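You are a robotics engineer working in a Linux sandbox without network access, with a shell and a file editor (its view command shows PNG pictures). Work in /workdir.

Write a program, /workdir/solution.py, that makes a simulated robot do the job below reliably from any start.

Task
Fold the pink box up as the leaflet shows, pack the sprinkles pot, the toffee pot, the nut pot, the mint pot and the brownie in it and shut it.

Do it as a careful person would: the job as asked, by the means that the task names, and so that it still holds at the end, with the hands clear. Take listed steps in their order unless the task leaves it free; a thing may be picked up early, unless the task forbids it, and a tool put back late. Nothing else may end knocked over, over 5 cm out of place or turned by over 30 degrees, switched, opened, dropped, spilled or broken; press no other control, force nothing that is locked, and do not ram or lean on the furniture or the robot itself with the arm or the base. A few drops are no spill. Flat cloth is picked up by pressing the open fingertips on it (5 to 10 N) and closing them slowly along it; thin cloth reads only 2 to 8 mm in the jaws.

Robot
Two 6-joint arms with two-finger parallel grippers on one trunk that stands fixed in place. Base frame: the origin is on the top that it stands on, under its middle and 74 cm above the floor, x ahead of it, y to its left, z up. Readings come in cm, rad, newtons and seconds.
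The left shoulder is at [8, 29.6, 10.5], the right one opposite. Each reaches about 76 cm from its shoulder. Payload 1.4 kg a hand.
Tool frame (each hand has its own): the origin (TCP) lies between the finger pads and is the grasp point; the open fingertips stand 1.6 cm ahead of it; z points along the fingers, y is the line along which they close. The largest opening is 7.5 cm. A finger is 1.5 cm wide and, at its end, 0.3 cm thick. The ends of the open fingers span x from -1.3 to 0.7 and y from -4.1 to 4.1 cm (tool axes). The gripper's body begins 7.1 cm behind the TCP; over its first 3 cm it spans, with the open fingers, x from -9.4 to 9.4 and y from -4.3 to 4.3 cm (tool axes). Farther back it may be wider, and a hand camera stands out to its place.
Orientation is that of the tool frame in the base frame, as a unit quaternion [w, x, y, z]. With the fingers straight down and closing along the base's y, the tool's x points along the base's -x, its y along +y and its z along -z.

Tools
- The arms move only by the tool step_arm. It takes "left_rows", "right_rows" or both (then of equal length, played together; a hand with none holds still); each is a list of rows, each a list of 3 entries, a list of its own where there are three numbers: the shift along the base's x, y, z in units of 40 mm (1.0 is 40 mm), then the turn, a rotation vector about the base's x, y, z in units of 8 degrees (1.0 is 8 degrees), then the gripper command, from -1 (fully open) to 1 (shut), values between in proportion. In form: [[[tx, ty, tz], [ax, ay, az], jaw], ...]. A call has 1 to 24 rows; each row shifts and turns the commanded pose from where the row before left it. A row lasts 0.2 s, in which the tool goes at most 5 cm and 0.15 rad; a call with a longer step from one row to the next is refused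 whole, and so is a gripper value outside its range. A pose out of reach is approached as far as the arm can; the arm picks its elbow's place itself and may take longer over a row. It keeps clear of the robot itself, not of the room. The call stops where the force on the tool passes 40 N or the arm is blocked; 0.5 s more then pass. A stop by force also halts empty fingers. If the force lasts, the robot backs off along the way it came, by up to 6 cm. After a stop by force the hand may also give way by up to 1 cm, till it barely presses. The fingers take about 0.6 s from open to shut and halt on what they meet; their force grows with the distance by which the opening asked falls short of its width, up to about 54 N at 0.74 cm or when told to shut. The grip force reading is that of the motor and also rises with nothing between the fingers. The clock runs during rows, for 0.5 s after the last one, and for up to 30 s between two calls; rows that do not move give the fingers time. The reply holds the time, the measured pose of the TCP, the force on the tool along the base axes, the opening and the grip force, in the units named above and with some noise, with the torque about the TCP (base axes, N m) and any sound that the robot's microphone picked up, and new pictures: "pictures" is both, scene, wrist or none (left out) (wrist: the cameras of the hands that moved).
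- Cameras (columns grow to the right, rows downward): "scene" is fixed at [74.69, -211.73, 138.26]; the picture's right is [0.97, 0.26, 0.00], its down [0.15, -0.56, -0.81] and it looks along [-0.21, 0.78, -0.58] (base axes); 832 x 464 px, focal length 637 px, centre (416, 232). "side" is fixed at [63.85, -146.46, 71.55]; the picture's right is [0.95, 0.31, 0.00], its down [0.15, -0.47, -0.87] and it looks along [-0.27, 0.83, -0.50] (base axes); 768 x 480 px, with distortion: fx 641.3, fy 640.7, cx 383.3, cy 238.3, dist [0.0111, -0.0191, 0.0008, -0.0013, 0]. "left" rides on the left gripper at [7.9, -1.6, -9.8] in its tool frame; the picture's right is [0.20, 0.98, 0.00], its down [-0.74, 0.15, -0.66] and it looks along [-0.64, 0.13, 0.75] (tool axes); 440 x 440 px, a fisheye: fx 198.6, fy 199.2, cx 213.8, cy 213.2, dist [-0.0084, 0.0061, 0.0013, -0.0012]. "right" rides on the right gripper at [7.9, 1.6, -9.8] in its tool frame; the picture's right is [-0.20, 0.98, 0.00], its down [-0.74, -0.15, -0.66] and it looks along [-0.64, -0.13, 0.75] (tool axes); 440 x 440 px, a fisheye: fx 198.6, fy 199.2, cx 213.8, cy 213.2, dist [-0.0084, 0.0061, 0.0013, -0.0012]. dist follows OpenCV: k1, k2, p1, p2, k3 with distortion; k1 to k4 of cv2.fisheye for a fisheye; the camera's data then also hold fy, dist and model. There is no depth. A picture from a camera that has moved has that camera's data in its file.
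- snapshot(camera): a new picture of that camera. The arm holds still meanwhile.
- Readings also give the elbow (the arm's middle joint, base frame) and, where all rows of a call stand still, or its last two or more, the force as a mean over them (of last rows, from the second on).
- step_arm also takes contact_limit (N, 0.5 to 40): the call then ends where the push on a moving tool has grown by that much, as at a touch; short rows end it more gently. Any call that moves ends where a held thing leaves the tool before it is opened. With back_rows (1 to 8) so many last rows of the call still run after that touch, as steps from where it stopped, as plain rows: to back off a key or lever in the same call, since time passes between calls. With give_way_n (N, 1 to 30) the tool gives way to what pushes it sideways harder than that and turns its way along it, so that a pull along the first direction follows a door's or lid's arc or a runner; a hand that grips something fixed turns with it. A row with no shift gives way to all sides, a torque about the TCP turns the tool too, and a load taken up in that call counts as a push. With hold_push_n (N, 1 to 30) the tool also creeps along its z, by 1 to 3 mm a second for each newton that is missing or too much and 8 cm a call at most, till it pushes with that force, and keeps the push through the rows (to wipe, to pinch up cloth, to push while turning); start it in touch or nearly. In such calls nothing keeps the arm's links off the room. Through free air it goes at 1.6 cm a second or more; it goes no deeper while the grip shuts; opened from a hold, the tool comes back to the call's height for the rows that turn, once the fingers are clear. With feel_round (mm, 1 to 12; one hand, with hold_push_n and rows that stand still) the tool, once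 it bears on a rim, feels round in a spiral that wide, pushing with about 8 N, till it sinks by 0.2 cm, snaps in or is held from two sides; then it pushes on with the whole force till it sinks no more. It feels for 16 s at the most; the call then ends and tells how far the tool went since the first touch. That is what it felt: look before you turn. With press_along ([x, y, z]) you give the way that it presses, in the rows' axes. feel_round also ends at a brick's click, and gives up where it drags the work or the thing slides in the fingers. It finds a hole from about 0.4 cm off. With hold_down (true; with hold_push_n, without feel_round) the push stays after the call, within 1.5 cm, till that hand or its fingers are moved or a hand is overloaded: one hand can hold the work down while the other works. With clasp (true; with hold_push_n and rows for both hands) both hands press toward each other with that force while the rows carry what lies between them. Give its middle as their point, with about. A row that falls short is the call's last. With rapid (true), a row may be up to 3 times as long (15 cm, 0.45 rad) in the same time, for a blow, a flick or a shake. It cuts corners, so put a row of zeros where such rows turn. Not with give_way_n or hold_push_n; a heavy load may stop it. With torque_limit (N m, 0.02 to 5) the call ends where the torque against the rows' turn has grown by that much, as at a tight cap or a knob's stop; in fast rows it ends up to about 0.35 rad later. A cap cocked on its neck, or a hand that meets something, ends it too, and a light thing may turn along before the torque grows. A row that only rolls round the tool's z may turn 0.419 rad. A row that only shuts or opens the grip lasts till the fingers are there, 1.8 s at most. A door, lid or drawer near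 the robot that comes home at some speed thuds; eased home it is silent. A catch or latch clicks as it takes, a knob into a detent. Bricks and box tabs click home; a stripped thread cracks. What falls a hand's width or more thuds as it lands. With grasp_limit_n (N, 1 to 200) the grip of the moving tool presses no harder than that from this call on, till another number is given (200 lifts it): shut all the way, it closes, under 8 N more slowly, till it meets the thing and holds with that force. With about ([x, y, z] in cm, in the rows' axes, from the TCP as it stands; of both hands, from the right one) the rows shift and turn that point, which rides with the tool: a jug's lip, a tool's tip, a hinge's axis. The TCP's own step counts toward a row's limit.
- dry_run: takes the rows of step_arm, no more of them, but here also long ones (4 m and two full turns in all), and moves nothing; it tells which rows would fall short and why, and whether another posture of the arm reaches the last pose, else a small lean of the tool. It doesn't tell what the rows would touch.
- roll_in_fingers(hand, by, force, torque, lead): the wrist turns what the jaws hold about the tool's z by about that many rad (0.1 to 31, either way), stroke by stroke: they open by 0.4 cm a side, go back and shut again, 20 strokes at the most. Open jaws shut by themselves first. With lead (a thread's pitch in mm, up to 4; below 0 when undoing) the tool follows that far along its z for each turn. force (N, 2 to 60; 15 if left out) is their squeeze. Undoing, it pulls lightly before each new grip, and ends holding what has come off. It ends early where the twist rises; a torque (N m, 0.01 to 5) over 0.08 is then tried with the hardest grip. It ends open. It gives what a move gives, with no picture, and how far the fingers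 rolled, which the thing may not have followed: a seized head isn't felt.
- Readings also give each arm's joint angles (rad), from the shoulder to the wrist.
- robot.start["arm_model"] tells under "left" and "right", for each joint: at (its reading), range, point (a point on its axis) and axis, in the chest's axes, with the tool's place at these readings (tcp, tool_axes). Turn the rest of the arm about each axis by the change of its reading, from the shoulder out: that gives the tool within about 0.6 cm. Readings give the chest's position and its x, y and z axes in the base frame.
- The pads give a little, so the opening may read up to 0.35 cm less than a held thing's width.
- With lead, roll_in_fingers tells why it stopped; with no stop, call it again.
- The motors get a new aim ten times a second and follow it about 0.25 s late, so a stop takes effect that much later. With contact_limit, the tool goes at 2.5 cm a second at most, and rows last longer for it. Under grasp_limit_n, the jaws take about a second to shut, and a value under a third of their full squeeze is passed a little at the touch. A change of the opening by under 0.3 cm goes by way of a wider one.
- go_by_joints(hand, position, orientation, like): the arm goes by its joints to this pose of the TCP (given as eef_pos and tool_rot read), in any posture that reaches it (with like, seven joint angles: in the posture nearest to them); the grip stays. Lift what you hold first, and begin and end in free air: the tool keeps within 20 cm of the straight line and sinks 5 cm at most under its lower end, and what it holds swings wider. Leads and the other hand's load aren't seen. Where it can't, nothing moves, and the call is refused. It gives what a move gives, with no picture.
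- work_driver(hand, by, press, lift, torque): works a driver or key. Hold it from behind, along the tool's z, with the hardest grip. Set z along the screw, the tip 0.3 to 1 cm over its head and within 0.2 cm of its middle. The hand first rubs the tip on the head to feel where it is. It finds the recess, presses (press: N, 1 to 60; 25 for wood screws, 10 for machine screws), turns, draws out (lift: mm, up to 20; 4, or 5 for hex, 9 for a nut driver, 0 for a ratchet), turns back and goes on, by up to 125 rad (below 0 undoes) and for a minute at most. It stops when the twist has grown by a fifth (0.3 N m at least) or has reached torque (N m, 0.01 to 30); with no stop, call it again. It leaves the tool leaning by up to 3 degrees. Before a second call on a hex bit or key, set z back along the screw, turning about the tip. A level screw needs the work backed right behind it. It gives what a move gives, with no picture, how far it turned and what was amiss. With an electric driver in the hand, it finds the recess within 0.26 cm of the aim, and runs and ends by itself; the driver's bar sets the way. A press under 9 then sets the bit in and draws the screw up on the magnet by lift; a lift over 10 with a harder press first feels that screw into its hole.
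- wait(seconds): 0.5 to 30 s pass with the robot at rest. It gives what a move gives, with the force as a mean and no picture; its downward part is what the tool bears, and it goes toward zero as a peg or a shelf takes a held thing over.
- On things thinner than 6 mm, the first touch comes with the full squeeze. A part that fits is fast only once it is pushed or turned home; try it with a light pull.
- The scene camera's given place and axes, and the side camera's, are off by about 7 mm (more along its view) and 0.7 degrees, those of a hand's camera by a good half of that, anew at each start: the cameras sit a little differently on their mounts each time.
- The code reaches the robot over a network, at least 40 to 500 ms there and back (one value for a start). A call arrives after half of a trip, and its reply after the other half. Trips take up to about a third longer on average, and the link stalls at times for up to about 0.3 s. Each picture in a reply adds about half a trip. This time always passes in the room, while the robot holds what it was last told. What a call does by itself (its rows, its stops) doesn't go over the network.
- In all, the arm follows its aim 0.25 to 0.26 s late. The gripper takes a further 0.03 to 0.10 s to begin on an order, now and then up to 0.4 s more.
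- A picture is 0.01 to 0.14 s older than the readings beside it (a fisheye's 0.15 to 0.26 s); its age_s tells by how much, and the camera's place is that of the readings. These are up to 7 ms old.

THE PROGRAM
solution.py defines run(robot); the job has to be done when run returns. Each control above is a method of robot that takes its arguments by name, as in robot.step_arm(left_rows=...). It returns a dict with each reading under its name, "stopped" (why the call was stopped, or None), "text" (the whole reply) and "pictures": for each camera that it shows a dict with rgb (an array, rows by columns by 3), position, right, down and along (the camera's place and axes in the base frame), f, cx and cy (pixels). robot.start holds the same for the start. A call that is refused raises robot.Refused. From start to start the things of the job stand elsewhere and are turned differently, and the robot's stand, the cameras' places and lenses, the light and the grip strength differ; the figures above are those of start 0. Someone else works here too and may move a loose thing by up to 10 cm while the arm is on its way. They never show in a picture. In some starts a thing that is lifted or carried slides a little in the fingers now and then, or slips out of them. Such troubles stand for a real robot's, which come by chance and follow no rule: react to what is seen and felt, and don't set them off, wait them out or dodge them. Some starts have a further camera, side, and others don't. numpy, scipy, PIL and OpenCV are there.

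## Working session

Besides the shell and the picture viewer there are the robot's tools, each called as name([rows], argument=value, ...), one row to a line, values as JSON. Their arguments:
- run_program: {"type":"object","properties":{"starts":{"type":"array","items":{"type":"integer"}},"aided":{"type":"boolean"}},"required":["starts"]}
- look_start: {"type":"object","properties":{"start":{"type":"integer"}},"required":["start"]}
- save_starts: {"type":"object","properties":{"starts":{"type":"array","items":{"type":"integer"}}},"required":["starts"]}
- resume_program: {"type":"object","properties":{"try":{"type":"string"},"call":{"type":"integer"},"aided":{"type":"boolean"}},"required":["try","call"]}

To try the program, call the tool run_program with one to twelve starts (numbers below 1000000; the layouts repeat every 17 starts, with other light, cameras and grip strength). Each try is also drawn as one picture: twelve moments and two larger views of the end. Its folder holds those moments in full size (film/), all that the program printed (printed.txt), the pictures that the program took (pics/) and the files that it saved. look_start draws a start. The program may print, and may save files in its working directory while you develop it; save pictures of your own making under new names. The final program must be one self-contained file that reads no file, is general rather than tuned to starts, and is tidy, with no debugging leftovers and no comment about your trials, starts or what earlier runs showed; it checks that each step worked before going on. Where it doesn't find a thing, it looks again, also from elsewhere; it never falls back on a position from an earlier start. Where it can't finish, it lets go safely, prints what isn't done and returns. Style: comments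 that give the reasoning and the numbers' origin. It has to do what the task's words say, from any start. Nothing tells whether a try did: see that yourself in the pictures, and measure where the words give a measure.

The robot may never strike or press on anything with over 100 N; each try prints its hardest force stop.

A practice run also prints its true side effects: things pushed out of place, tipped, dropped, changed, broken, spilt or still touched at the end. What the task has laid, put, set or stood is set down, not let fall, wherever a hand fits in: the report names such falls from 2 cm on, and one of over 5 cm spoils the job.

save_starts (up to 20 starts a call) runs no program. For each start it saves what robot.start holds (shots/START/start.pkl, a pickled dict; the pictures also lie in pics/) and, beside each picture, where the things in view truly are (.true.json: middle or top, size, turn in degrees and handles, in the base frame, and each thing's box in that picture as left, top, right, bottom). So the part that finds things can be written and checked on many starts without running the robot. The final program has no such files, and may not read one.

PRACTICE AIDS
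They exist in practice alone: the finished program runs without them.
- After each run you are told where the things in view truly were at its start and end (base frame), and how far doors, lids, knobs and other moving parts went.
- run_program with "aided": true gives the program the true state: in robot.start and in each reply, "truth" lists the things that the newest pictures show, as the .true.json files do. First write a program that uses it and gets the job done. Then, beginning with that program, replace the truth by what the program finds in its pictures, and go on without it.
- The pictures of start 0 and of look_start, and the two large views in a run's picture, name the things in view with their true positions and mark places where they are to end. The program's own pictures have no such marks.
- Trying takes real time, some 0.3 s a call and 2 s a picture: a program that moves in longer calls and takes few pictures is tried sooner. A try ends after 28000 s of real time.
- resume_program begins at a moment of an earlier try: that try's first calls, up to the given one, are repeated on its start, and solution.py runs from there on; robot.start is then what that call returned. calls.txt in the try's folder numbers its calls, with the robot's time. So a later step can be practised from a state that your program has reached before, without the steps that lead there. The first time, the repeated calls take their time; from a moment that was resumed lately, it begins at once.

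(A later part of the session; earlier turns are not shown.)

```bash
cd /workdir && cat src/30_fold.py | sed -n 1,225p
```

```text
# ---------------------------------------------------------------- looking at the box
def between(a, b, n=6):
    turn = wrap(bearing(b[1][:, 0]) - bearing(a[1][:, 0]))
    return [(a[0] + (b[0] - a[0]) * t, rot(Z, turn * t) @ a[1]) for t in np.arange(1, n + 1) / n]


def stands(h, box, cm=2.5):
    """Whether the box is at this place, give or take so much at its middle and at the lid's end."""
    return all(np.linalg.norm(h.at(0, y, 0) - box[0] - y * box[1][:, 1]) < cm for y in (0, 22))


def upright(p, tilt=0.0, roll=0.0):
    """Fingers down and tilted outward, camera toward the shoulder."""
    return rot(np.cross(outward(p), Z), tilt) @ frame(-Z, -outward(p)) @ rot(Z, roll)


def glance(h, x, y, z, roll=0.0, over=8.0):
    """A picture with the fingers over this point of the box."""
    p = h.at(x, y, z); h.travel(*hover(p, upright(p, 0 if roll else 12, roll), 0), 7.5, over=over, grasp_limit_n=200)
    return h.view()


def agreement(fits):
    """How much of the model's edges does show, over the least that a true fit gives (so 1 and more is good)."""
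    fits = [f for f in fits if f]
    if not fits: return 0
    hit, plain = (np.concatenate([f[key] for f in fits]) for key in ('hit', 'plain'))
    # A true fit finds 70 % of the outline against the table and 45 % of the rest, a false one 15 %.
    each = [f['hit'].mean() / 0.22 for f in fits if len(f['hit']) > 80]
    return min(each + [(hit * (1 + plain)).sum() / max(40, np.where(plain, 1.2, 0.28).sum())])


def locate(h, views, moved, least=1.0, **unsure):
    """Fit the box to these views. If it is not where it was left, search the pink in them and in the scene camera's. Returns whether it was there."""
    h.expect(**{name: guesses[0] for name, guesses in unsure.items()}); x, P = h.x.copy(), h.P.copy()
    if agreement(h.study(views, moved, **unsure)) > least: return True
    h.x, h.P = x.copy(), P.copy(); tried = []
    scene = View(h.picture(h.robot.snapshot(camera='scene')['pictures']['scene']))
    for box in pink_places(views[-1:] + [scene], h.angles, h.box(), 21, 100):
        h.x, h.P = x.copy(), P.copy(); h.put(box); good = agreement(h.study(views[-1:], (1.5, 4), **unsure))
        tried.append((good, h.box()) if good > 0.9 else (0, box))
    h.x, h.P = x, P; h.put(max(tried, key=lambda t: t[0])[1]); h.loosen(1.0, 3); DBG('   SEARCHED', [t[0] for t in tried])
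    return False


def look(h, y, z=11.0, moved=(1.0, 2.0), **unsure):
    """Look at the box from its left and from its right: one view alone leaves a wall's angle open."""
    h.expect(**{name: guesses[0] for name, guesses in unsure.items()})
    # A box that does not stand quite level never fits well, so the later looks ask less.
    for again, least in enumerate((1, 0.85, 0.65)):
        first = math.copysign(70, joints(*h.pose())[0][5])
        views = [glance(h, 0, y, z + 2 * again, roll) for roll in (first, -first)]
        if locate(h, views, moved, least, **unsure): return views
    raise GiveUp('the box is not to be seen')


def room(h, poses, enough=0.3):
    """How far these poses keep the joints from their stops (rad), and the hand from the table, the leaflet and the other arm (10 cm count as 1)."""
    least = min(enough, *[min(margin(p, R), (p[2] + (BODY @ R[2]).min() - 0.7) / 5, (h.off_leaflet(p + HULL @ R.T).min() - 1) / 10) for p, R, *_ in poses])
    return least if least < 0 else min(least, *[(h.off_other(p, R) - 1.5) / 10 for p, R, *_ in poses[::max(1, len(poses) // 5)]])


def best(h, plans, avoid=None):
    """Of several lists of poses, the index of the one that leaves the most room, also to these points; of equal ones, the first."""
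    def spared(plan): return 1 if avoid is None else min(off_hand(avoid, p, R).min() for p, R, *_ in plan) / 8
    rooms = [min(room(h, plan), spared(plan)) - 0.05 * i / len(plans) for i, plan in enumerate(plans)]; DBG('plan', where(), int(np.argmax(rooms)), round(max(rooms), 2))
    return int(np.argmax(rooms))


# ---------------------------------------------------------------- side walls
REACH = 1.7


def pinch_ear(h, side, press, lean):
    """One finger holds the side wall down with this force, the other takes the ear's end and tilts it up. At a lean of -2.3 degrees both bear alike."""
    name = 'earF' + 'LR'[side > 0]; angle = h.angles[name]; top = 44 - angle
    o, u = h.at(side * 10.8, -8.8, 0), h.dir(-Y); axis = np.cross(u, Z)
    def pose(cam, pitch, at, z, lean, gap, press=0.0):
        R = rot(axis, lean) @ rot(-u * np.sign(cam @ axis), pitch) @ frame(-Z, cam)
        tip = o + at * u + Z * (z + 0.45 * abs(R[2, 0]) + max(0, 0.3 * math.sin(math.radians(lean))))
        return loaded(tip + gap / 2 * rot(axis, lean) @ u - REACH * R[:, 2], R, -press * Z, tip)
    ways = [(h.dir(c * X), pitch) for pitch in (0, 8, -8, 16, -16) for c in (-side, side)]
    way = ways[best(h, [[pose(*w, -1, 4, -3, 7.4), pose(*w, -1, 0, top, 6)] for w in ways])]
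    p, R = pose(*way, -1, 1.3 + 5 * math.sin(math.radians(angle)), -3, 7.45)
    h.travel(p + 1.5 * Z, R, 7.45, over=7); h.settle(p, R)
    h.go(*pose(*way, -1, 0, lean, 7.45, press), speed=0.5, trimmed=True)
    h.go(*pose(*way, -1.2, 0, lean, 1 + 5.92 * math.cos(math.radians(angle)), press), 0, rest=3, grasp_limit_n=11 + press / 3, trimmed=True)
    gap = min(h.opening, 7)
    h.move([(*pose(*way, -1 + 0.6 * t, 0.35, top * t, gap - 0.8 * t, 12), 0) for t in (0.2, 0.4, 0.6, 0.8, 1)], turn=8, trimmed=True)
    p, R = h.pose(); h.go(p - 0.5 * R[:, 2] + 0.3 * Z, R, 7.5, grasp_limit_n=200)
    h.go(p - 3 * R[:, 2] + 3 * Z)


def lift_side(h, side, to):
    """Clamp the raised ear across its two edges: it is a lever for the side wall, and a handle for the blank."""
    wall, ear = 'side' + 'LR'[side > 0], 'earF' + 'LR'[side > 0]
    p = (side * 11.33, -8.8 - 3.5 * math.cos(math.radians(h.angles[ear])), 2.2)
    grips = [rot(-X, pitch) @ frame(-Z, Y) for pitch in (8, 14, 2, 20)]
    R = grips[best(h, [[h.on(wall, p, R), h.on(wall, p, R, to, **{wall: 62})] for R in grips])]
    q, Q = h.on(wall, p, R)
    h.travel(q + 3 * Z, Q, 6.5, over=7); h.settle(q + 0.4 * Z, Q, within=0.2)
    h.go(q, Q, trimmed=True); h.go(None, None, 0, rest=2, grasp_limit_n=40, trimmed=True)
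    if not stands(h, to, 0.1):
        h.move([(*h.on(wall, p, R, b), 0) for b in between(h.box(), to)], speed=1.5, turn=4, trimmed=True); h.put(to)
    h.move([(*h.on(wall, p, R, **{wall: a}), 0) for a in (10, 20, 30, 40, 50, 62, 50, 40, 30)], turn=6, trimmed=True)
    h.go(None, None, 6.5, grasp_limit_n=200, trimmed=True)
    q, Q = h.pose(); h.go(q - 5 * Q[:, 2])


WIDTH = {'side': 5.15, 'wing': 4.35, 'flap': 4.2}


def astride(name, along, pitch, cam, wall, hand, gap, depth=2.1):
    """A pose on the flat parent panel: the jaws lie astride this panel's free edge, turned about its crease by `hand`,
    and the outer pad's tip touches the panel, which is turned by `wall`, so deep below that edge."""
    at, axis = axis_of(name); out = np.cross(Z, axis)
    R = rot(axis, hand) @ frame(rot(Z, pitch) @ -out, cam * axis)
    tip = at + along * axis + rot(axis, wall) @ ((WIDTH[name[:4]] - depth) * out - CARD / 2 * Z)
    return tip + rot(axis, hand) @ Z * gap / 2 - REACH * R[:, 2], R


# The hand's lean and gap while the outer finger goes over the crease to the one that presses on the card; by the angle that the panel then has.
FLATTEN = {65: (10, 6.8), 70: (20, 6.1), 95: (30, 5.4), 115: (32, 4.7), 130: (32, 4.0), 143: (32, 3.2),
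           157: (29, 2.4), 161: (25, 2.15), 165: (21, 1.9), 171: (12, 1.9)}


def flatten(h, name, spots, peak):
    """Fold an upright panel to this angle, nearly flat on its parent: one finger holds that down, just beyond the panel's sweep."""
    at, axis = axis_of(name); out = np.cross(Z, axis); width = WIDTH[name[:4]]; c, B = h.box()
    anchor = min(width + 0.8, 7.0 - width * math.cos(math.radians(h.angles[name])))
    def pose(along, pitch, cam, lean, gap, z=0.0, press=0.0):
        R = rot(axis, lean) @ rot(out, pitch) @ frame(-Z, cam * axis)
        tip = at + along * axis - anchor * out + Z * (CARD / 2 + z + 0.45 * abs(R[2, 0]) + 0.3 * math.sin(math.radians(lean)))
        p = tip + gap / 2 * rot(axis, lean) @ out - REACH * R[:, 2]
        return (*loaded(c + B @ p, B @ R, -press * B @ (Z + 0.1 * out), c + B @ tip), gap)
    way = [w for angle, w in FLATTEN.items() if angle <= peak and not 0 < w[1] - FLATTEN[peak][1] < 0.4]
    grips = [(np.array([*spot, 0]) @ axis, pitch, cam) for spot in spots for pitch in (0, 10, -10, 20, -20) for cam in (1, -1)]
    grip = grips[best(h, [[pose(*g, 0, 7.5, 6)] + [pose(*g, *w) for w in way] for g in grips])]
    h.travel(*pose(*grip, 0, 7.5, 9), grasp_limit_n=25); h.settle(*pose(*grip, 0, 7.5, 0.8), within=0.2, speed=2)
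    h.go(*pose(*grip, 0, 7.5, 0, 16), rest=1, trimmed=True)
    for w in way:
        h.go(*pose(*grip, *w, 0, 20), turn=8, trimmed=True)
    PEEK(h)
    h.move([], rest=3)
    h.move([pose(*grip, *w, 0, 16) for w in way[-2::-1]] + [pose(*grip, 0, 7.5, 0, 8), pose(*grip, 0, 7.5, 9)], turn=8, trimmed=True)


def fold_side(h, side):
    """Clamp the half-raised side wall and fold it flat on the base, since it springs back by about 75 degrees."""
    wall = 'side' + 'LR'[side > 0]
    up = [(a, a, CARD) for a in np.linspace(45, 153, 11)]
    def pose(grip, *how): return h.on('base', *astride(wall, *grip, *how))
    grips = [(side * 3.2, side * pitch, -side) for pitch in (15, 22, 30, 38)]
    grip = grips[best(h, [[pose(g, 45, 45, 3, -0.6)] + [pose(g, *w) for w in up] for g in grips])]
    # The lower finger goes in just under the wall's edge.
    q, Q = pose(grip, 45, 45, CARD); normal = h.dir(-side, 0, 1) / math.sqrt(2); gap = 4.0
    edge = h.on(wall, (side * 13.8, 0, 0), Q)[0]
    start = q + normal * ((edge - q) @ normal - 0.5 + gap / 2) + 0.4 * Q[:, 2]
    h.travel(start - 4 * Q[:, 2], Q, gap, over=7); h.settle(start - 3 * Q[:, 2], Q, within=0.2)
    h.go(start, Q, speed=1.5, trimmed=True)
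    h.move([(start + (q - start) / 2, Q, 2.0), (q, Q, 0)], speed=0.5, rest=2, grasp_limit_n=40, trimmed=True)
    h.move([(*pose(grip, *w), 0) for w in up + up[-2:3:-1]], turn=6, trimmed=True)
    h.go(None, None, 3, grasp_limit_n=200, trimmed=True)
    q, Q = h.pose(); h.go(q - 5 * Q[:, 2])


def tipped(box, hinge, degrees):
    """The box's pose when it is turned about the crease at this y, which stays on the table."""
    c, B = box; at = c + B @ [0, hinge, 0]; H = rot(B[:, 0], degrees)
    return at + H @ (c - at), H @ B


def carry(h, *stations, spots=(0, -5, 5), depth=2.6):
    """Hold the box by a side wall and take it through these poses, each a list of small steps."""
    plans = []
    for side in (-1, 1):
        wall = 'side' + 'LR'[side > 0]
        for y in spots:
            for pitch in (10, 25, 18, -5, -20):
                for cam in (Y, -Y):
                    p, R = (side * (13.8 + REACH - depth), y, CARD / 2), frame(rot(Z, side * pitch) @ (-side * X), cam)
                    plans.append([h.on(wall, p, R, b) for b in [h.box()] + sum(stations, [])])
    (q, Q), *way = plans[best(h, plans)]
    h.travel(q - (depth + 1) * Q[:, 2], Q, 3.5, grasp_limit_n=200); h.go(q, Q, speed=1.5)
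    h.go(None, None, 0, rest=2, grasp_limit_n=200)
    for steps in stations:
        h.move([(*w, 0) for w in way[:len(steps)]], speed=1.5, turn=4, rest=1); way = way[len(steps):]
    h.put(stations[-1][-1])
    h.go(None, None, 3)
    q, Q = h.pose(); h.go(q - (depth + 2.4) * Q[:, 2])


# ---------------------------------------------------------------- the second hand
def call_helper(g, h, x, y):
    """Bring the other hand over this point of the box, and let it see the box for itself."""
    h.draw_in(h.plan.waiting[0]); g.hear(h); g.draw_in(bearing(g.at(-x, y, 0) - SHOULDER))
    views = [g.view()]
    for back, z in ((8, 14), (2, 10.5)):
        p = g.at(-x, y, z); p -= back * outward(p)
        g.travel(*hover(p, upright(p, 20), 0), over=7); views.append(g.view())
    g.learn_mount(views); g.grey = colour_cast(views); x, P = g.x.copy(), g.P.copy()
    if agreement(g.study(views, (0, 0))) < 0.8:
        g.x, g.P = x, P
        raise Stopped('the other hand does not find the box')


def hold_down(g, h, x, y, force=14, tilt=36, roll=0):
    """The other hand presses on this point of the card, so that the box stays where it is."""
    call_helper(g, h, x, y)
    tip = g.at(-x, y, CARD)
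    R = upright(tip, tilt, roll); p = tip - min(FINGERS[:4] @ R.T, key=lambda q: q[2])
    g.move([(p + 6.5 * Z, R, 0), (p + 2.5 * Z, R, 0)], speed=2, grasp_limit_n=200); g.note_lag()
    g.go(p, R, speed=0.7, trimmed=True); g.go(*loaded(p, R, -force * Z, tip), speed=0.7, turn=2, rest=2, trimmed=True)


def let_go(g):
    p, R = g.pose(); g.go(p + 0.5 * Z, R, speed=1.0, turn=3); g.go(p + 7 * Z, R); g.draw_in()


# ---------------------------------------------------------------- ears
# The edges of the shut fingers in tool axes, from the tip 5 cm up, as the hand's camera shows them.
FINGERS = np.array([(x, side * (0.3 + 0.2 * d), 1.6 - d) for d in np.arange(0, 5.1, 0.25)
                    for x in (-0.7 - 0.65 * d, 0.7 + 0.08 * d) for side in (-1, 1)])
```

```bash
cd /workdir && grep -n "call_helper" runs/081_start86/log.txt | head -1; awk 'NR>=130 && NR<=215' runs/081_start86/log.txt | cut -c1-250
```

```text
126:#125l call_helper:1355 t=230 box[ -5.68 -40.18  17.76] err[-0.11  0.2  -0.2 ] r[ 0.5  0.1 -0.6] F[ 2. -1.  2.] o=7.51/7.50 g=0.0  
#130r call_helper:1359 t=241 box[ 7.97 27.41 13.96] err[ 0.11 -0.19 -0.04] r[-0.3 -0.3 -0.1] F[ 2.  1. -2.] o=7.5/7.50 g=0.1  
#132r call_helper:1359 t=244 box[ 2.36 26.24 10.44] err[ 0.38 -0.16 -0.06] r[-0.2 -0.5 -0.3] F[ 4.  1. -1.] o=7.5/7.50 g=0.0  
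#133    fit r 279/316+322/366 220/246+289/318 189/217+261/285 A=1.9 box[24.4 22. ] 211.0  | T: BOX[24.5,22.6,0.2] -148 tilt0
   room [15.    0.96  1.    0.  ]
   !! mast [26. 25. 23. 22. 21. 20. 19. 18. 17. 15. 14. 12. 10.  9.  7.  7.  7.  6.  7.  7.  6.  5.  4.  5.  6.  7.  8.  8.] [-9.4 -4.3 -7.1] [ 0.64 -4.29 20.67] right move_thing:1642
#135r move_thing:1642 t=253 box[38.76 18.76  9.1 ] err[-0.14  0.24 -0.04] r[ 0.4  0.1 -0.8] F[-1. -1.  1.] o=7.5/7.50 g=0.0  
   refind pot(10.1,-9.4,12|0.00) [pot(8.4,-8.3,-12|0.96)]
   room [35.    0.92  0.93  0.  ]
   !! mast [8. 8. 6. 5. 4. 3. 2. 2. 3. 5. 7. 8. 8. 8.] [-9.4 -4.3 -7.1] [-1.47 -1.79 19.38] right move_thing:1642
#137r move_thing:1642 t=257 box[37.99 16.91  8.78] err[0. 0. 0.] r[0. 0. 0.] F[-0.  3. -1.] o=7.5/7.50 g=0.0  ["right hand out of reach, approached as far as the arm can: row 5 (row 5: the arm would meet the robot's body; short by 0.9 cm and 0.122 ra
   !! mast [5.] [-9.4 -4.3 -7.1] [-3.58 -3.93 18.7 ] right move_thing:1642
#138r move_thing:1642 t=258 box[37.97 16.89  8.79] err[-0.03 -0.04  0.02] r[-0.1  0.1 -0.2] F[ 1.  2. -1.] o=7.5/7.50 g=0.0  
#139r anchor:586      t=259 box[37.99 16.9   8.79] err[-0.01 -0.03  0.02] r[-0.  -0.  -0.1] F[-1.  0. -1.] o=7.5/7.50 g=0.1  
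   !! mast [5. 4. 3. 3. 2. 3. 4. 5. 7. 8. 8. 8.] [-9.4 -4.3 -7.1] [-1.23 -1.92 19.48] right move_thing:1642
#140r move_thing:1642 t=260 box[37.99 16.9   8.73] err[0. 0. 0.] r[0. 0. 0.] F[ 0.  1. -0.] o=7.5/7.50 g=0.1  ["right hand out of reach, approached as far as the arm can: row 2 (row 2: the arm would meet the robot's body; short by 0.9 cm and 0.087 ra
   !! mast [5.] [-9.4 -4.3 -7.1] [-3.49 -3.85 18.62] right move_thing:1642
#141r move_thing:1642 t=261 box[38.   16.9   8.74] err[ 0.01 -0.02  0.02] r[-0.  0. -0.] F[ 0.  2. -0.] o=7.5/7.50 g=0.0  
#142r anchor:586      t=262 box[38.   16.9   8.74] err[ 0.01 -0.02  0.02] r[-0.  0. -0.] F[-1.  1.  0.] o=7.5/7.50 g=0.0  
   !! mast [5. 4. 3. 3. 2. 3. 4. 5. 7. 8. 8. 8.] [-9.4 -4.3 -7.1] [-1.17 -1.93 19.45] right move_thing:1642
#143r move_thing:1642 t=263 box[37.99 16.92  8.69] err[0. 0. 0.] r[0. 0. 0.] F[ 1.  2. -1.] o=7.5/7.50 g=0.1  ["right hand out of reach, approached as far as the arm can: row 2 (row 2: the arm would meet the robot's body; short by 1.0 cm and 0.087 ra
hand_over was stopped: out of reach
FAILED Stopped('out of reach') ['hand_over:1716', 'move_thing:1642', 'travel:697', 'travel:697', 'travel:698']
#144    peek BOX[24.5,22.6,0.2] -148 tilt0
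   !! mast [5.] [-9.4 -4.3 -7.1] [-3.49 -3.81 18.54] right get_clear:1887
#145r get_clear:1887  t=265 box[37.99 16.9   8.7 ] err[ 0.   -0.03  0.01] r[-0.2  0.  -0.1] F[ 1.  1. -1.] o=7.5/7.50 g=0.0  
   !! mast [5. 5. 5. 5. 5. 5.] [-9.4 -4.3 -7.1] [-3.26 -4.11 20.01] right get_clear:1889
#146r get_clear:1889  t=267 box[37.83 17.12 18.58] err[-0.08 -0.46 -0.03] r[-1.5  0.2 -0.4] F[-0.  2. -1.] o=7.5/7.50 g=0.1  
#147l overhead:928    t=269 box[  4.87 -48.21  14.01] err[-0.34 -0.06  0.01] r[0.3 0.2 0.6] F[-2.  4. -1.] o=7.51/7.50 g=0.1  
#149l overhead:928    t=272 box[ 20.23 -35.98  13.96] err[-0.1   0.25 -0.05] r[0.4 0.4 0.9] F[-3.  1. -1.] o=7.51/7.50 g=0.2  
#151l overhead:928    t=276 box[  3.83 -33.57  12.95] err[ 0.38 -0.09 -0.06] r[ 0.1 -0.5 -0. ] F[ 3. -1.  1.] o=7.51/7.50 g=0.1  
#153l overhead:928    t=281 box[ 13.22 -13.81  13.91] err[-0.41  0.13 -0.09] r[0.6 0.9 0.6] F[-1. -1. -1.] o=7.51/7.50 g=0.0  
#155l overhead:928    t=285 box[ 0.75  6.85 13.89] err[-0.11 -0.12 -0.11] r[-0.6  0.6  0.6] F[-0. -1.  0.] o=7.51/7.50 g=0.1  
#157l overhead:928    t=289 box[-18.07  13.44  14.02] err[ 0.09 -0.35  0.02] r[-0.3  0.2  0.6] F[ 1. -1. -0.] o=7.51/7.50 g=0.0  
   survey [brownie(51.5,-45.7,-4|0.98), pot(42.6,-44.1,-12|0.97), pot(35.7,-42.4,-12|0.96), pot(45.6,-50.4,-12|0.96), pot(-9.3,10.1,-12|0.90)]
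   lies pot(42.6,-44.4,0|4.95)
   lies pot(35.7,-42.6,0|1.75)
   lies pot(45.6,-51.4,0|3.89)[0.65 0.72 0.22]
#160l turn_pot:1679   t=300 box[ -0.85 -53.92  10.56] err[ 0.05  0.22 -0.02] r[0.7 0.  0.9] F[-1.  1. -0.] o=7.51/7.50 g=0.1  
   lay pot(45.6,-51.4,0|3.05)[0.65 0.72 0.22]
#162l turn_pot:1679   t=303 box[ -0.79 -53.98   8.12] err[0.11 0.16 0.05] r[0.8 0.1 1. ] F[0. 1. 1.] o=7.51/7.50 g=0.0  
   lay pot(45.6,-51.4,0|2.70)[0.65 0.72 0.22]
   turn 47.07046802639488 44 0.75 0.75 [ 0.05 -0.01  1.  ]
#164l turn_pot:1690   t=307 box[ -0.82 -54.05   7.21] err[0.08 0.09 0.13] r[ 0.3 -0.1  1. ] F[-1.  0.  2.] o=6.82/6.80 g=0.0  
#165l turn_pot:1691   t=308 box[ -0.86 -54.08   7.18] err[ 0.04  0.06 -0.01] r[ 0.2 -0.1  0.8] F[-1.  2. -0.] o=6.82/6.80 g=0.0  
#166l turn_pot:1691   t=309 box[ -0.93 -54.03   6.13] err[0.01 0.16 0.13] r[0.8 0.  1.1] F[-1.  1.  1.] o=6.82/6.80 g=0.1  
#167l turn_pot:1691   t=310 box[ -0.86 -54.05   4.42] err[0.04 0.25 0.05] r[ 0.8 -0.2  0.7] F[-0. -0.  2.] o=6.82/6.80 g=0.0  
#168l turn_pot:1691   t=311 box[ -0.91 -54.19   3.65] err[0.03 0.2  0.1 ] r[ 0.6 -0.5  0.3] F[-1.  0.  1.] o=6.82/6.80 g=0.0  
#169l turn_pot:1691   t=312 box[ -0.93 -54.04   2.74] err[-0.    0.3   0.15] r[ 0.4 -0.6 -0. ] F[-0.  0.  1.] o=6.82/6.80 g=0.0  
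#170l grip:634        t=315 box[ -0.94 -54.3    2.61] err[-0.02  0.05  0.01] r[-0.1 -0.4  0. ] F[ 1. -2.  3.] o=4.41/0.00 g=11.6  
#171l turn_pot:1694   t=320 box[ -1.55 -55.1    7.74] err[0. 0. 0.] r[0. 0. 0.] F[ 1. -3.  1.] o=4.41/0.00 g=11.5 stopped in row 20 (left hand): the arm was blocked (hand on something outside); the commanded pose is now the  ['the left forearm leant 
turn_pot was stopped: stopped in row 20 (left hand): the arm was blocked (hand on something outside); the commanded pose is now the measured one
FAILED Stopped('stopped in row 20 (left hand): the arm was blocked (hand on something outside); the commanded pose is now the measured one') ['turn_pot:1694', 'travel:698']
#172    peek BOX[24.5,22.6,0.2] -148 tilt0
#173l get_clear:1887  t=322 box[ -1.61 -55.06   7.7 ] err[-0.05  0.04 -0.04] r[-0.2  0.2  0.2] F[-0. -2.  0.] o=5.71/5.71 g=0.2  ['the left forearm leant on something, up to 5 N']
#174l get_clear:1889  t=323 box[ -3.74 -55.46  16.34] err[-0.25  0.12 -0.63] r[0.3 1.7 0.1] F[-1. -1. -1.] o=5.71/5.71 g=0.0  ['the left forearm leant on something, up to 4 N']
#175l overhead:928    t=324 box[ -3.73 -55.33  16.29] err[ 0.01  0.14 -0.06] r[0.3 0.3 0.3] F[-0. -4.  2.] o=5.71/5.71 g=0.1  
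#176l anchor:586      t=325 box[ -3.81 -55.51  16.36] err[-0.07 -0.04  0.01] r[-0.1  0.4  0.1] F[ 0.  5. -1.] o=5.71/5.71 g=0.0  
#177l overhead:928    t=330 box[  5.25 -47.88  13.89] err[ 0.04  0.26 -0.12] r[ 0.9 -0.4 -0.4] F[ 1. -2.  0.] o=7.52/7.50 g=0.2  
#179l overhead:928    t=333 box[ 20.21 -36.01  13.77] err[-0.12  0.23 -0.23] r[ 0.8  0.2 -0.1] F[-3.  1. -1.] o=7.52/7.50 g=0.0  
#181l overhead:928    t=337 box[  3.83 -33.65  12.99] err[ 0.38 -0.16 -0.02] r[ 0.  -0.5 -0.3] F[ 3. -1.  2.] o=7.52/7.50 g=0.0  
#183l overhead:928    t=342 box[ 13.12 -13.77  13.94] err[-0.5   0.17 -0.06] r[0.3 0.7 0.5] F[-0. -0. -1.] o=7.52/7.50 g=0.0  
#185l overhead:928    t=346 box[ 0.54  6.74 13.91] err[-0.32 -0.23 -0.09] r[-0.3  0.7  0.5] F[1. 0. 0.] o=7.52/7.50 g=0.0  
#187l overhead:928    t=350 box[-18.2   13.48  13.95] err[-0.04 -0.31 -0.05] r[-0.4  0.3  0.7] F[-0. -1.  0.] o=7.52/7.50 g=0.0  
   survey [brownie(51.6,-45.7,-3|0.97), pot(42.6,-44.1,-12|0.97), pot(35.7,-42.4,-12|0.96), pot(40.1,-56.0,-12|0.95), pot(-9.3,10.1,-12|0.91)]
   lies pot(42.6,-44.4,0|4.58)
   lies pot(35.9,-42.6,0|3.46)[0.3  0.93 0.22]
#190l turn_pot:1679   t=361 box[ -8.66 -43.09  10.49] err[-0.22  0.24 -0.09] r[ 0.4  0.2 -0.5] F[ 1. -2.  0.] o=7.52/7.50 g=0.0  
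   lay pot(35.8,-42.5,0|3.29)[0.83 0.52 0.22]
#192l turn_pot:1679   t=366 box[ -7.88 -43.35   8.14] err[ 0.12 -0.11  0.06] r[-0.2 -0.3  1.2] F[-1. -0.  0.] o=7.52/7.50 g=0.0  
   lay pot(35.8,-42.5,0|3.05)[0.83 0.52 0.22]
   turn 47.07046802639487 44 0.75 0.75 [0.05 0.03 1.  ]
#194l turn_pot:1690   t=369 box[ -8.02 -43.08   7.11] err[-0.02  0.16  0.03] r[ 0.5 -0.1  0.6] F[ 0. -0.  1.] o=6.81/6.80 g=0.1  
#195l turn_pot:1691   t=370 box[ -8.   -43.11   7.11] err[ 0.    0.13 -0.09] r[ 0.4 -0.2  0.7] F[-1.  1.  1.] o=6.81/6.80 g=0.1  
#196l turn_pot:1691   t=371 box[ -8.06 -43.06   6.09] err[-0.05  0.3   0.01] r[ 0.8 -0.2  1. ] F[-1.  0.  2.] o=6.81/6.80 g=0.1  
#197l turn_pot:1691   t=372 box[ -8.04 -43.15   4.51] err[-0.09  0.39  0.02] r[ 1.  -0.   1.1] F[1. 0. 1.] o=6.81/6.80 g=0.0  
#198l turn_pot:1691   t=373 box[ -8.06 -43.18   3.55] err[-0.14  0.45 -0.02] r[0.9 0.  0.8] F[-0.  0.  1.] o=6.81/6.80 g=0.1  
#199l turn_pot:1691   t=374 box[ -8.02 -43.29   2.77] err[-0.15  0.4   0.05] r[ 0.6 -0.2  0.4] F[0. 0. 1.] o=6.81/6.80 g=0.0  
#200l grip:634        t=377 box[ -7.98 -43.43   2.64] err[-0.12  0.28 -0.09] r[ 0.2 -0.2  0.3] F[-1.  1.  0.] o=4.42/0.00 g=12.3  
#201l turn_pot:1694   t=382 box[ 25.37 -37.57   8.13] err[-0.11 -0.18 -0.1 ] r[-1.4  0.   0.8] F[-3.  4. -0.] o=4.42/0.00 g=12.6  
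#202l turn_pot:1694   t=383 box[ 25.47 -37.37   5.92] err[-0.01  0.02  0.19] r[-0.6 -1.   0.6] F[-2.  3. -0.] o=4.42/0.00 g=12.4  
#203l turn_pot:1694   t=384 box[ 25.32 -37.25   4.59] err[-0.17  0.16  0.35] r[ 0.1 -0.6  0.6] F[-0.  1.  0.] o=4.42/0.00 g=12.8  
#204l turn_pot:1694   t=385 box[ 25.46 -37.38   3.45] err[-0.19  0.17  0.37] r[ 0.4 -0.2  0.3] F[-1.  0.  0.] o=4.42/0.00 g=12.9  
#205l turn_pot:1694   t=386 box[ 25.53 -37.4    2.89] err[-0.14  0.16  0.73] r[ 0.4 -0.2  0. ] F[-1. -2.  7.] o=4.42/0.00 g=12.7  
#206l turn_pot:1695   t=388 box[ 26.   -37.67   3.06] err[ 0.32 -0.1   0.89] r[-0.2 -1.7 -0.2] F[ 4. -4. 11.] o=6.54/6.60 g=0.0  
#207l turn_pot:1695   t=390 box[ 25.76 -37.62   7.88] err[ 0.09 -0.06 -0.48] r[ 0.   0.2 -0. ] F[-0. -0. -2.] o=6.59/6.60 g=0.0  
#208l overhead:928    t=394 box[  5.24 -47.76  13.83] err[ 0.04  0.39 -0.18] r[ 0.9 -0.2 -0.1] F[ 2. -3.  1.] o=7.52/7.50 g=0.0  
```

```bash
cd /workdir && grep -n "^#[0-9]*r \(move_thing\|grip\)" runs/081_start86/log.txt | cut -c1-200 | sed -n 7,50p; grep -n "room\|refind" runs/081_start86/log.txt | sed -n 24,50p | cut -c1-150
```

```text
294:#294r move_thing:1642 t=575 box[38.98 18.61  9.12] err[-0.08  0.07 -0.01] r[ 0.4  0.2 -0.6] F[-0. -0.  2.] o=7.5/7.50 g=0.1  
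297:#296r move_thing:1642 t=579 box[38.42 17.21  8.54] err[-0.07  0.31 -0.15] r[ 1.1  0.3 -0.6] F[-0. -1.  1.] o=7.5/7.50 g=0.0  
300:#298r move_thing:1648 t=582 box[38.59 17.69  5.51] err[ 0.19  0.52 -0.08] r[ 1.3 -0.7 -0.4] F[ 1. -0.  1.] o=6.81/6.80 g=0.0  
301:#299r move_thing:1649 t=583 box[38.45 17.41  5.17] err[ 0.06  0.24 -0.02] r[ 0.6 -0.2 -0.2] F[-0.  0.  1.] o=6.81/6.80 g=0.2  
302:#300r move_thing:1649 t=584 box[38.41 17.29  4.21] err[ 0.08  0.36 -0.  ] r[ 1.2 -0.3 -0.3] F[0. 0. 1.] o=6.81/6.80 g=0.0  
303:#301r move_thing:1649 t=585 box[38.35 17.23  3.23] err[ 0.04  0.41 -0.07] r[ 1.2 -0.3 -0.6] F[-1. -1.  0.] o=6.81/6.80 g=0.0  
304:#302r move_thing:1649 t=586 box[38.29 17.04  2.41] err[-0.06  0.28 -0.05] r[ 0.7 -0.1 -0.5] F[2. 0. 0.] o=6.81/6.80 g=0.0  
305:#303r grip:634        t=589 box[38.25 16.94  2.43] err[-0.11  0.16 -0.02] r[ 0.4  0.  -0.2] F[1. 1. 0.] o=4.45/0.00 g=10.7  
306:#305r move_thing:1656 t=598 box[22.04 28.02  6.61] err[ 0.22 -0.13 -0.08] r[ 0.5 -0.7  0.7] F[1. 0. 2.] o=4.45/0.00 g=11.1  
307:#306r move_thing:1658 t=599 box[22.21 28.16  5.47] err[ 0.39  0.01 -0.15] r[ 0.8 -1.   0.4] F[-0. -0.  2.] o=4.45/0.00 g=11.1  
308:#307r move_thing:1658 t=601 box[22.19 27.7   4.44] err[ 0.75 -0.45 -0.02] r[ 0.1 -2.5  3. ] F[-0.  3. 32.] o=4.45/0.00 g=10.7  
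309:#309r move_thing:1656 t=611 box[38.09 17.22  6.62] err[-0.3   0.05 -0.07] r[ 0.3  0.6 -0.4] F[-0.  1.  1.] o=4.45/0.00 g=10.5  
310:#310r move_thing:1658 t=612 box[38.38 17.54  5.62] err[-0.01  0.37  0.  ] r[ 0.9 -0.1 -0.4] F[-0.  0.  1.] o=4.45/0.00 g=10.3  
311:#311r move_thing:1658 t=613 box[38.4  17.35  4.28] err[ 0.    0.55 -0.04] r[ 1.5 -0.3 -0.7] F[-1. -0.  0.] o=4.45/0.00 g=11.3  
312:#312r move_thing:1658 t=614 box[38.44 17.03  3.36] err[ 0.05  0.41 -0.01] r[ 1.  -0.  -0.2] F[0. 0. 1.] o=4.45/0.00 g=11.0  
313:#313r move_thing:1658 t=615 box[38.34 17.09  2.46] err[0.   0.32 0.03] r[ 0.9 -0.4 -0.1] F[0. 0. 1.] o=4.45/0.00 g=10.4  
314:#314r move_thing:1660 t=616 box[38.29 16.96  2.41] err[-0.06  0.18 -0.01] r[ 0.3 -0.1 -0.2] F[1. 1. 0.] o=5.37/5.40 g=0.1  
315:#315r move_thing:1661 t=618 box[38.1  16.57  9.06] err[-0.23 -0.19 -0.14] r[-0.8  0.8  0. ] F[ 1.  0. -1.] o=7.49/7.50 g=0.2  
416:#421r move_thing:1642 t=838 box[38.86 18.09  9.17] err[ 0.01 -0.12  0.08] r[-0.1 -0.2  0.6] F[ 0. -2.  1.] o=7.49/7.50 g=0.2  
419:#423r move_thing:1642 t=842 box[38.21 17.24  8.61] err[ 0.17  0.31 -0.09] r[ 0.8 -0.9  0.2] F[ 1. -1.  0.] o=7.49/7.50 g=0.1  
422:#425r move_thing:1648 t=845 box[38.05 17.33  5.59] err[ 0.1   0.58 -0.01] r[ 1.  -0.1  0.1] F[1. 1. 1.] o=6.76/6.80 g=0.1  
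423:#426r move_thing:1649 t=846 box[38.03 17.05  5.24] err[0.08 0.29 0.04] r[ 0.1 -0.4 -0.2] F[0. 0. 1.] o=6.76/6.80 g=0.0  
424:#427r move_thing:1649 t=847 box[37.92 16.87  4.25] err[0.07 0.4  0.09] r[ 0.5 -0.7 -0.5] F[ 1. -0.  1.] o=6.76/6.80 g=0.0  
425:#428r move_thing:1649 t=848 box[37.86 16.69  3.31] err[-0.02  0.33  0.1 ] r[ 0.6 -0.4 -0.2] F[-0.  0.  1.] o=6.76/6.80 g=0.0  
426:#429r move_thing:1649 t=849 box[37.9  16.88  2.47] err[-0.06  0.45  0.17] r[1.2 0.3 0.2] F[1. 1. 6.] o=6.75/6.80 g=0.2  
427:#430r grip:634        t=852 box[37.91 16.52  2.38] err[-0.04  0.08  0.09] r[0.1 0.2 0.1] F[ 1. -0.  0.] o=4.42/0.00 g=13.1  
428:#431r move_thing:1656 t=856 box[22.11 28.36  6.54] err[ 0.28  0.23 -0.15] r[ 0.3 -0.3 -0.8] F[-0. -1.  1.] o=4.42/0.00 g=12.9  
429:#432r move_thing:1658 t=857 box[22.23 28.47  5.39] err[ 0.41  0.34 -0.18] r[ 0.6 -0.7 -0.5] F[ 0. -1.  1.] o=4.42/0.00 g=12.7  
430:#433r move_thing:1658 t=858 box[22.24 27.56  4.46] err[ 0.82 -0.23  0.01] r[ 0.2 -2.4  2.4] F[-0.  3. 30.] o=4.42/0.00 g=13.2  
431:#434r move_thing:1656 t=862 box[38.25 16.82  6.57] err[ 0.31  0.07 -0.13] r[ 0.  -0.7  0.2] F[-2.  0. -1.] o=4.42/0.00 g=12.7  
432:#435r move_thing:1658 t=863 box[38.14 17.17  5.63] err[0.2  0.41 0.06] r[ 0.7 -0.4  0.1] F[-0.  0.  2.] o=4.42/0.00 g=13.2  
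433:#436r move_thing:1658 t=864 box[38.05 16.81  4.25] err[0.3  0.46 0.03] r[ 1.  -0.5 -0. ] F[ 0. -1.  1.] o=4.42/0.00 g=12.6  
434:#437r move_thing:1658 t=865 box[37.79 16.57  3.41] err[0.15 0.28 0.16] r[ 0.7 -0.4 -0.3] F[1. 0. 2.] o=4.42/0.00 g=13.1  
435:#438r move_thing:1658 t=866 box[37.81 16.85  2.39] err[0.02 0.37 0.18] r[ 0.5 -0.1 -0.3] F[1. 0. 2.] o=4.42/0.00 g=12.9  
436:#439r move_thing:1660 t=867 box[37.76 16.8   2.39] err[-0.03  0.31  0.19] r[ 0.5  0.2 -0.1] F[1. 2. 6.] o=5.4/5.40 g=0.0  
437:#440r move_thing:1661 t=869 box[37.79 16.18  8.86] err[ 0.   -0.3  -0.17] r[-0.8  0.  -0.1] F[-0. -0. -1.] o=7.53/7.50 g=0.0  
481:#488r move_thing:1642 t=981 box[38.32 18.19  9.13] err[-0.17  0.16 -0.  ] r[ 0.5  0.4 -0.4] F[-1. -1.  1.] o=7.53/7.50 g=0.0  
486:#490r move_thing:1642 t=985 box[37.39 17.09  8.8 ] err[0. 0. 0.] r[0. 0. 0.] F[ 0.  1. -1.] o=7.53/7.50 g=0.1  ["right hand out of reach, approached as far as the arm can: row 8 (row 8: the arm wo
488:#491r move_thing:1642 t=986 box[37.38 17.06  8.79] err[-0.01 -0.04 -0.  ] r[-0.  -0.  -0.3] F[-1.  1. -1.] o=7.53/7.50 g=0.1  
491:#493r move_thing:1642 t=989 box[37.46 17.08  8.72] err[0. 0. 0.] r[0. 0. 0.] F[ 0. -0. -1.] o=7.53/7.50 g=0.1  ["right hand out of reach, approached as far as the arm can: row 2 (row 2: the arm wo
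493:#494r move_thing:1642 t=990 box[37.41 17.09  8.75] err[-0.05 -0.    0.04] r[-0.2  0.  -0.1] F[-0. -1.  1.] o=7.53/7.50 g=0.0  
496:#496r move_thing:1642 t=992 box[37.5  17.01  8.67] err[0. 0. 0.] r[0. 0. 0.] F[-1. -1. -0.] o=7.53/7.50 g=0.1  ["right hand out of reach, approached as far as the arm can: row 2 (row 2: the arm wo
570:#573r move_thing:1642 t=1155 box[38.5  18.31  9.2 ] err[-0.09  0.28  0.07] r[ 0.6  0.2 -0.6] F[-0.  0.  0.] o=7.53/7.50 g=0.1  
574:#575r move_thing:1642 t=1159 box[37.66 16.99  8.77] err[0. 0. 0.] r[0. 0. 0.] F[-1.  3. -1.] o=7.53/7.50 g=0.1  ["right hand out of reach, approached as far as the arm can: row 6 (row 6: the arm w
265:   refind pot(67.6,-28.4,-12|0.97) [pot(67.5,-28.1,-12|0.96)]
266:   room [20.    0.98  0.97  0.  ]
280:   refind pot(36.0,-42.3,255|0.97) [pot(36.1,-42.6,-12|0.96), pot(42.6,-44.1,-12|0.94), pot(40.7,-56.5,-12|0.87)]
293:   room [15.  1.  1.  0.]
295:   refind pot(10.1,-9.3,12|0.00) [pot(8.4,-8.5,-12|0.96)]
296:   room [45.    0.85  0.9   0.  ]
298:   refind pot(8.4,-8.5,-12|0.00) [pot(8.7,-8.4,-12|0.92)]
299:   room [45.    0.88  0.9   0.  ]
390:   room [20.    0.98  0.97  0.  ]
392:   refind pot(67.2,-28.3,-12|0.97) [pot(67.3,-28.1,-12|0.96)]
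393:   room [20.    0.98  0.97  0.  ]
407:   refind pot(36.0,-42.3,15|0.97) [pot(36.3,-42.8,-12|0.96), pot(42.9,-44.2,-12|0.94), pot(40.9,-56.5,-12|0.86)]
415:   room [20.    0.92  0.98  0.  ]
417:   refind pot(10.0,-8.8,12|0.00) [pot(8.9,-7.6,-12|0.96)]
418:   room [45.    0.91  0.9   0.  ]
420:   refind pot(8.9,-7.6,-12|0.00) [pot(8.8,-7.4,-12|0.93)]
421:   room [45.    0.91  0.9   0.  ]
479:   room [15.    0.95  1.    0.  ]
482:   refind pot(9.8,-8.6,12|0.00) [pot(8.0,-7.9,-12|0.96)]
483:   room [35.    0.92  0.93  0.  ]
569:   room [15.    0.96  1.    0.  ]
571:   refind pot(9.8,-8.7,12|0.00) [pot(8.0,-7.8,-12|0.96)]
572:   room [35.    0.9   0.93  0.  ]
633:Giving up, since the things cannot be set aside. Not done: making room for the box, folding the side walls, folding the ears in, rolling the front
```

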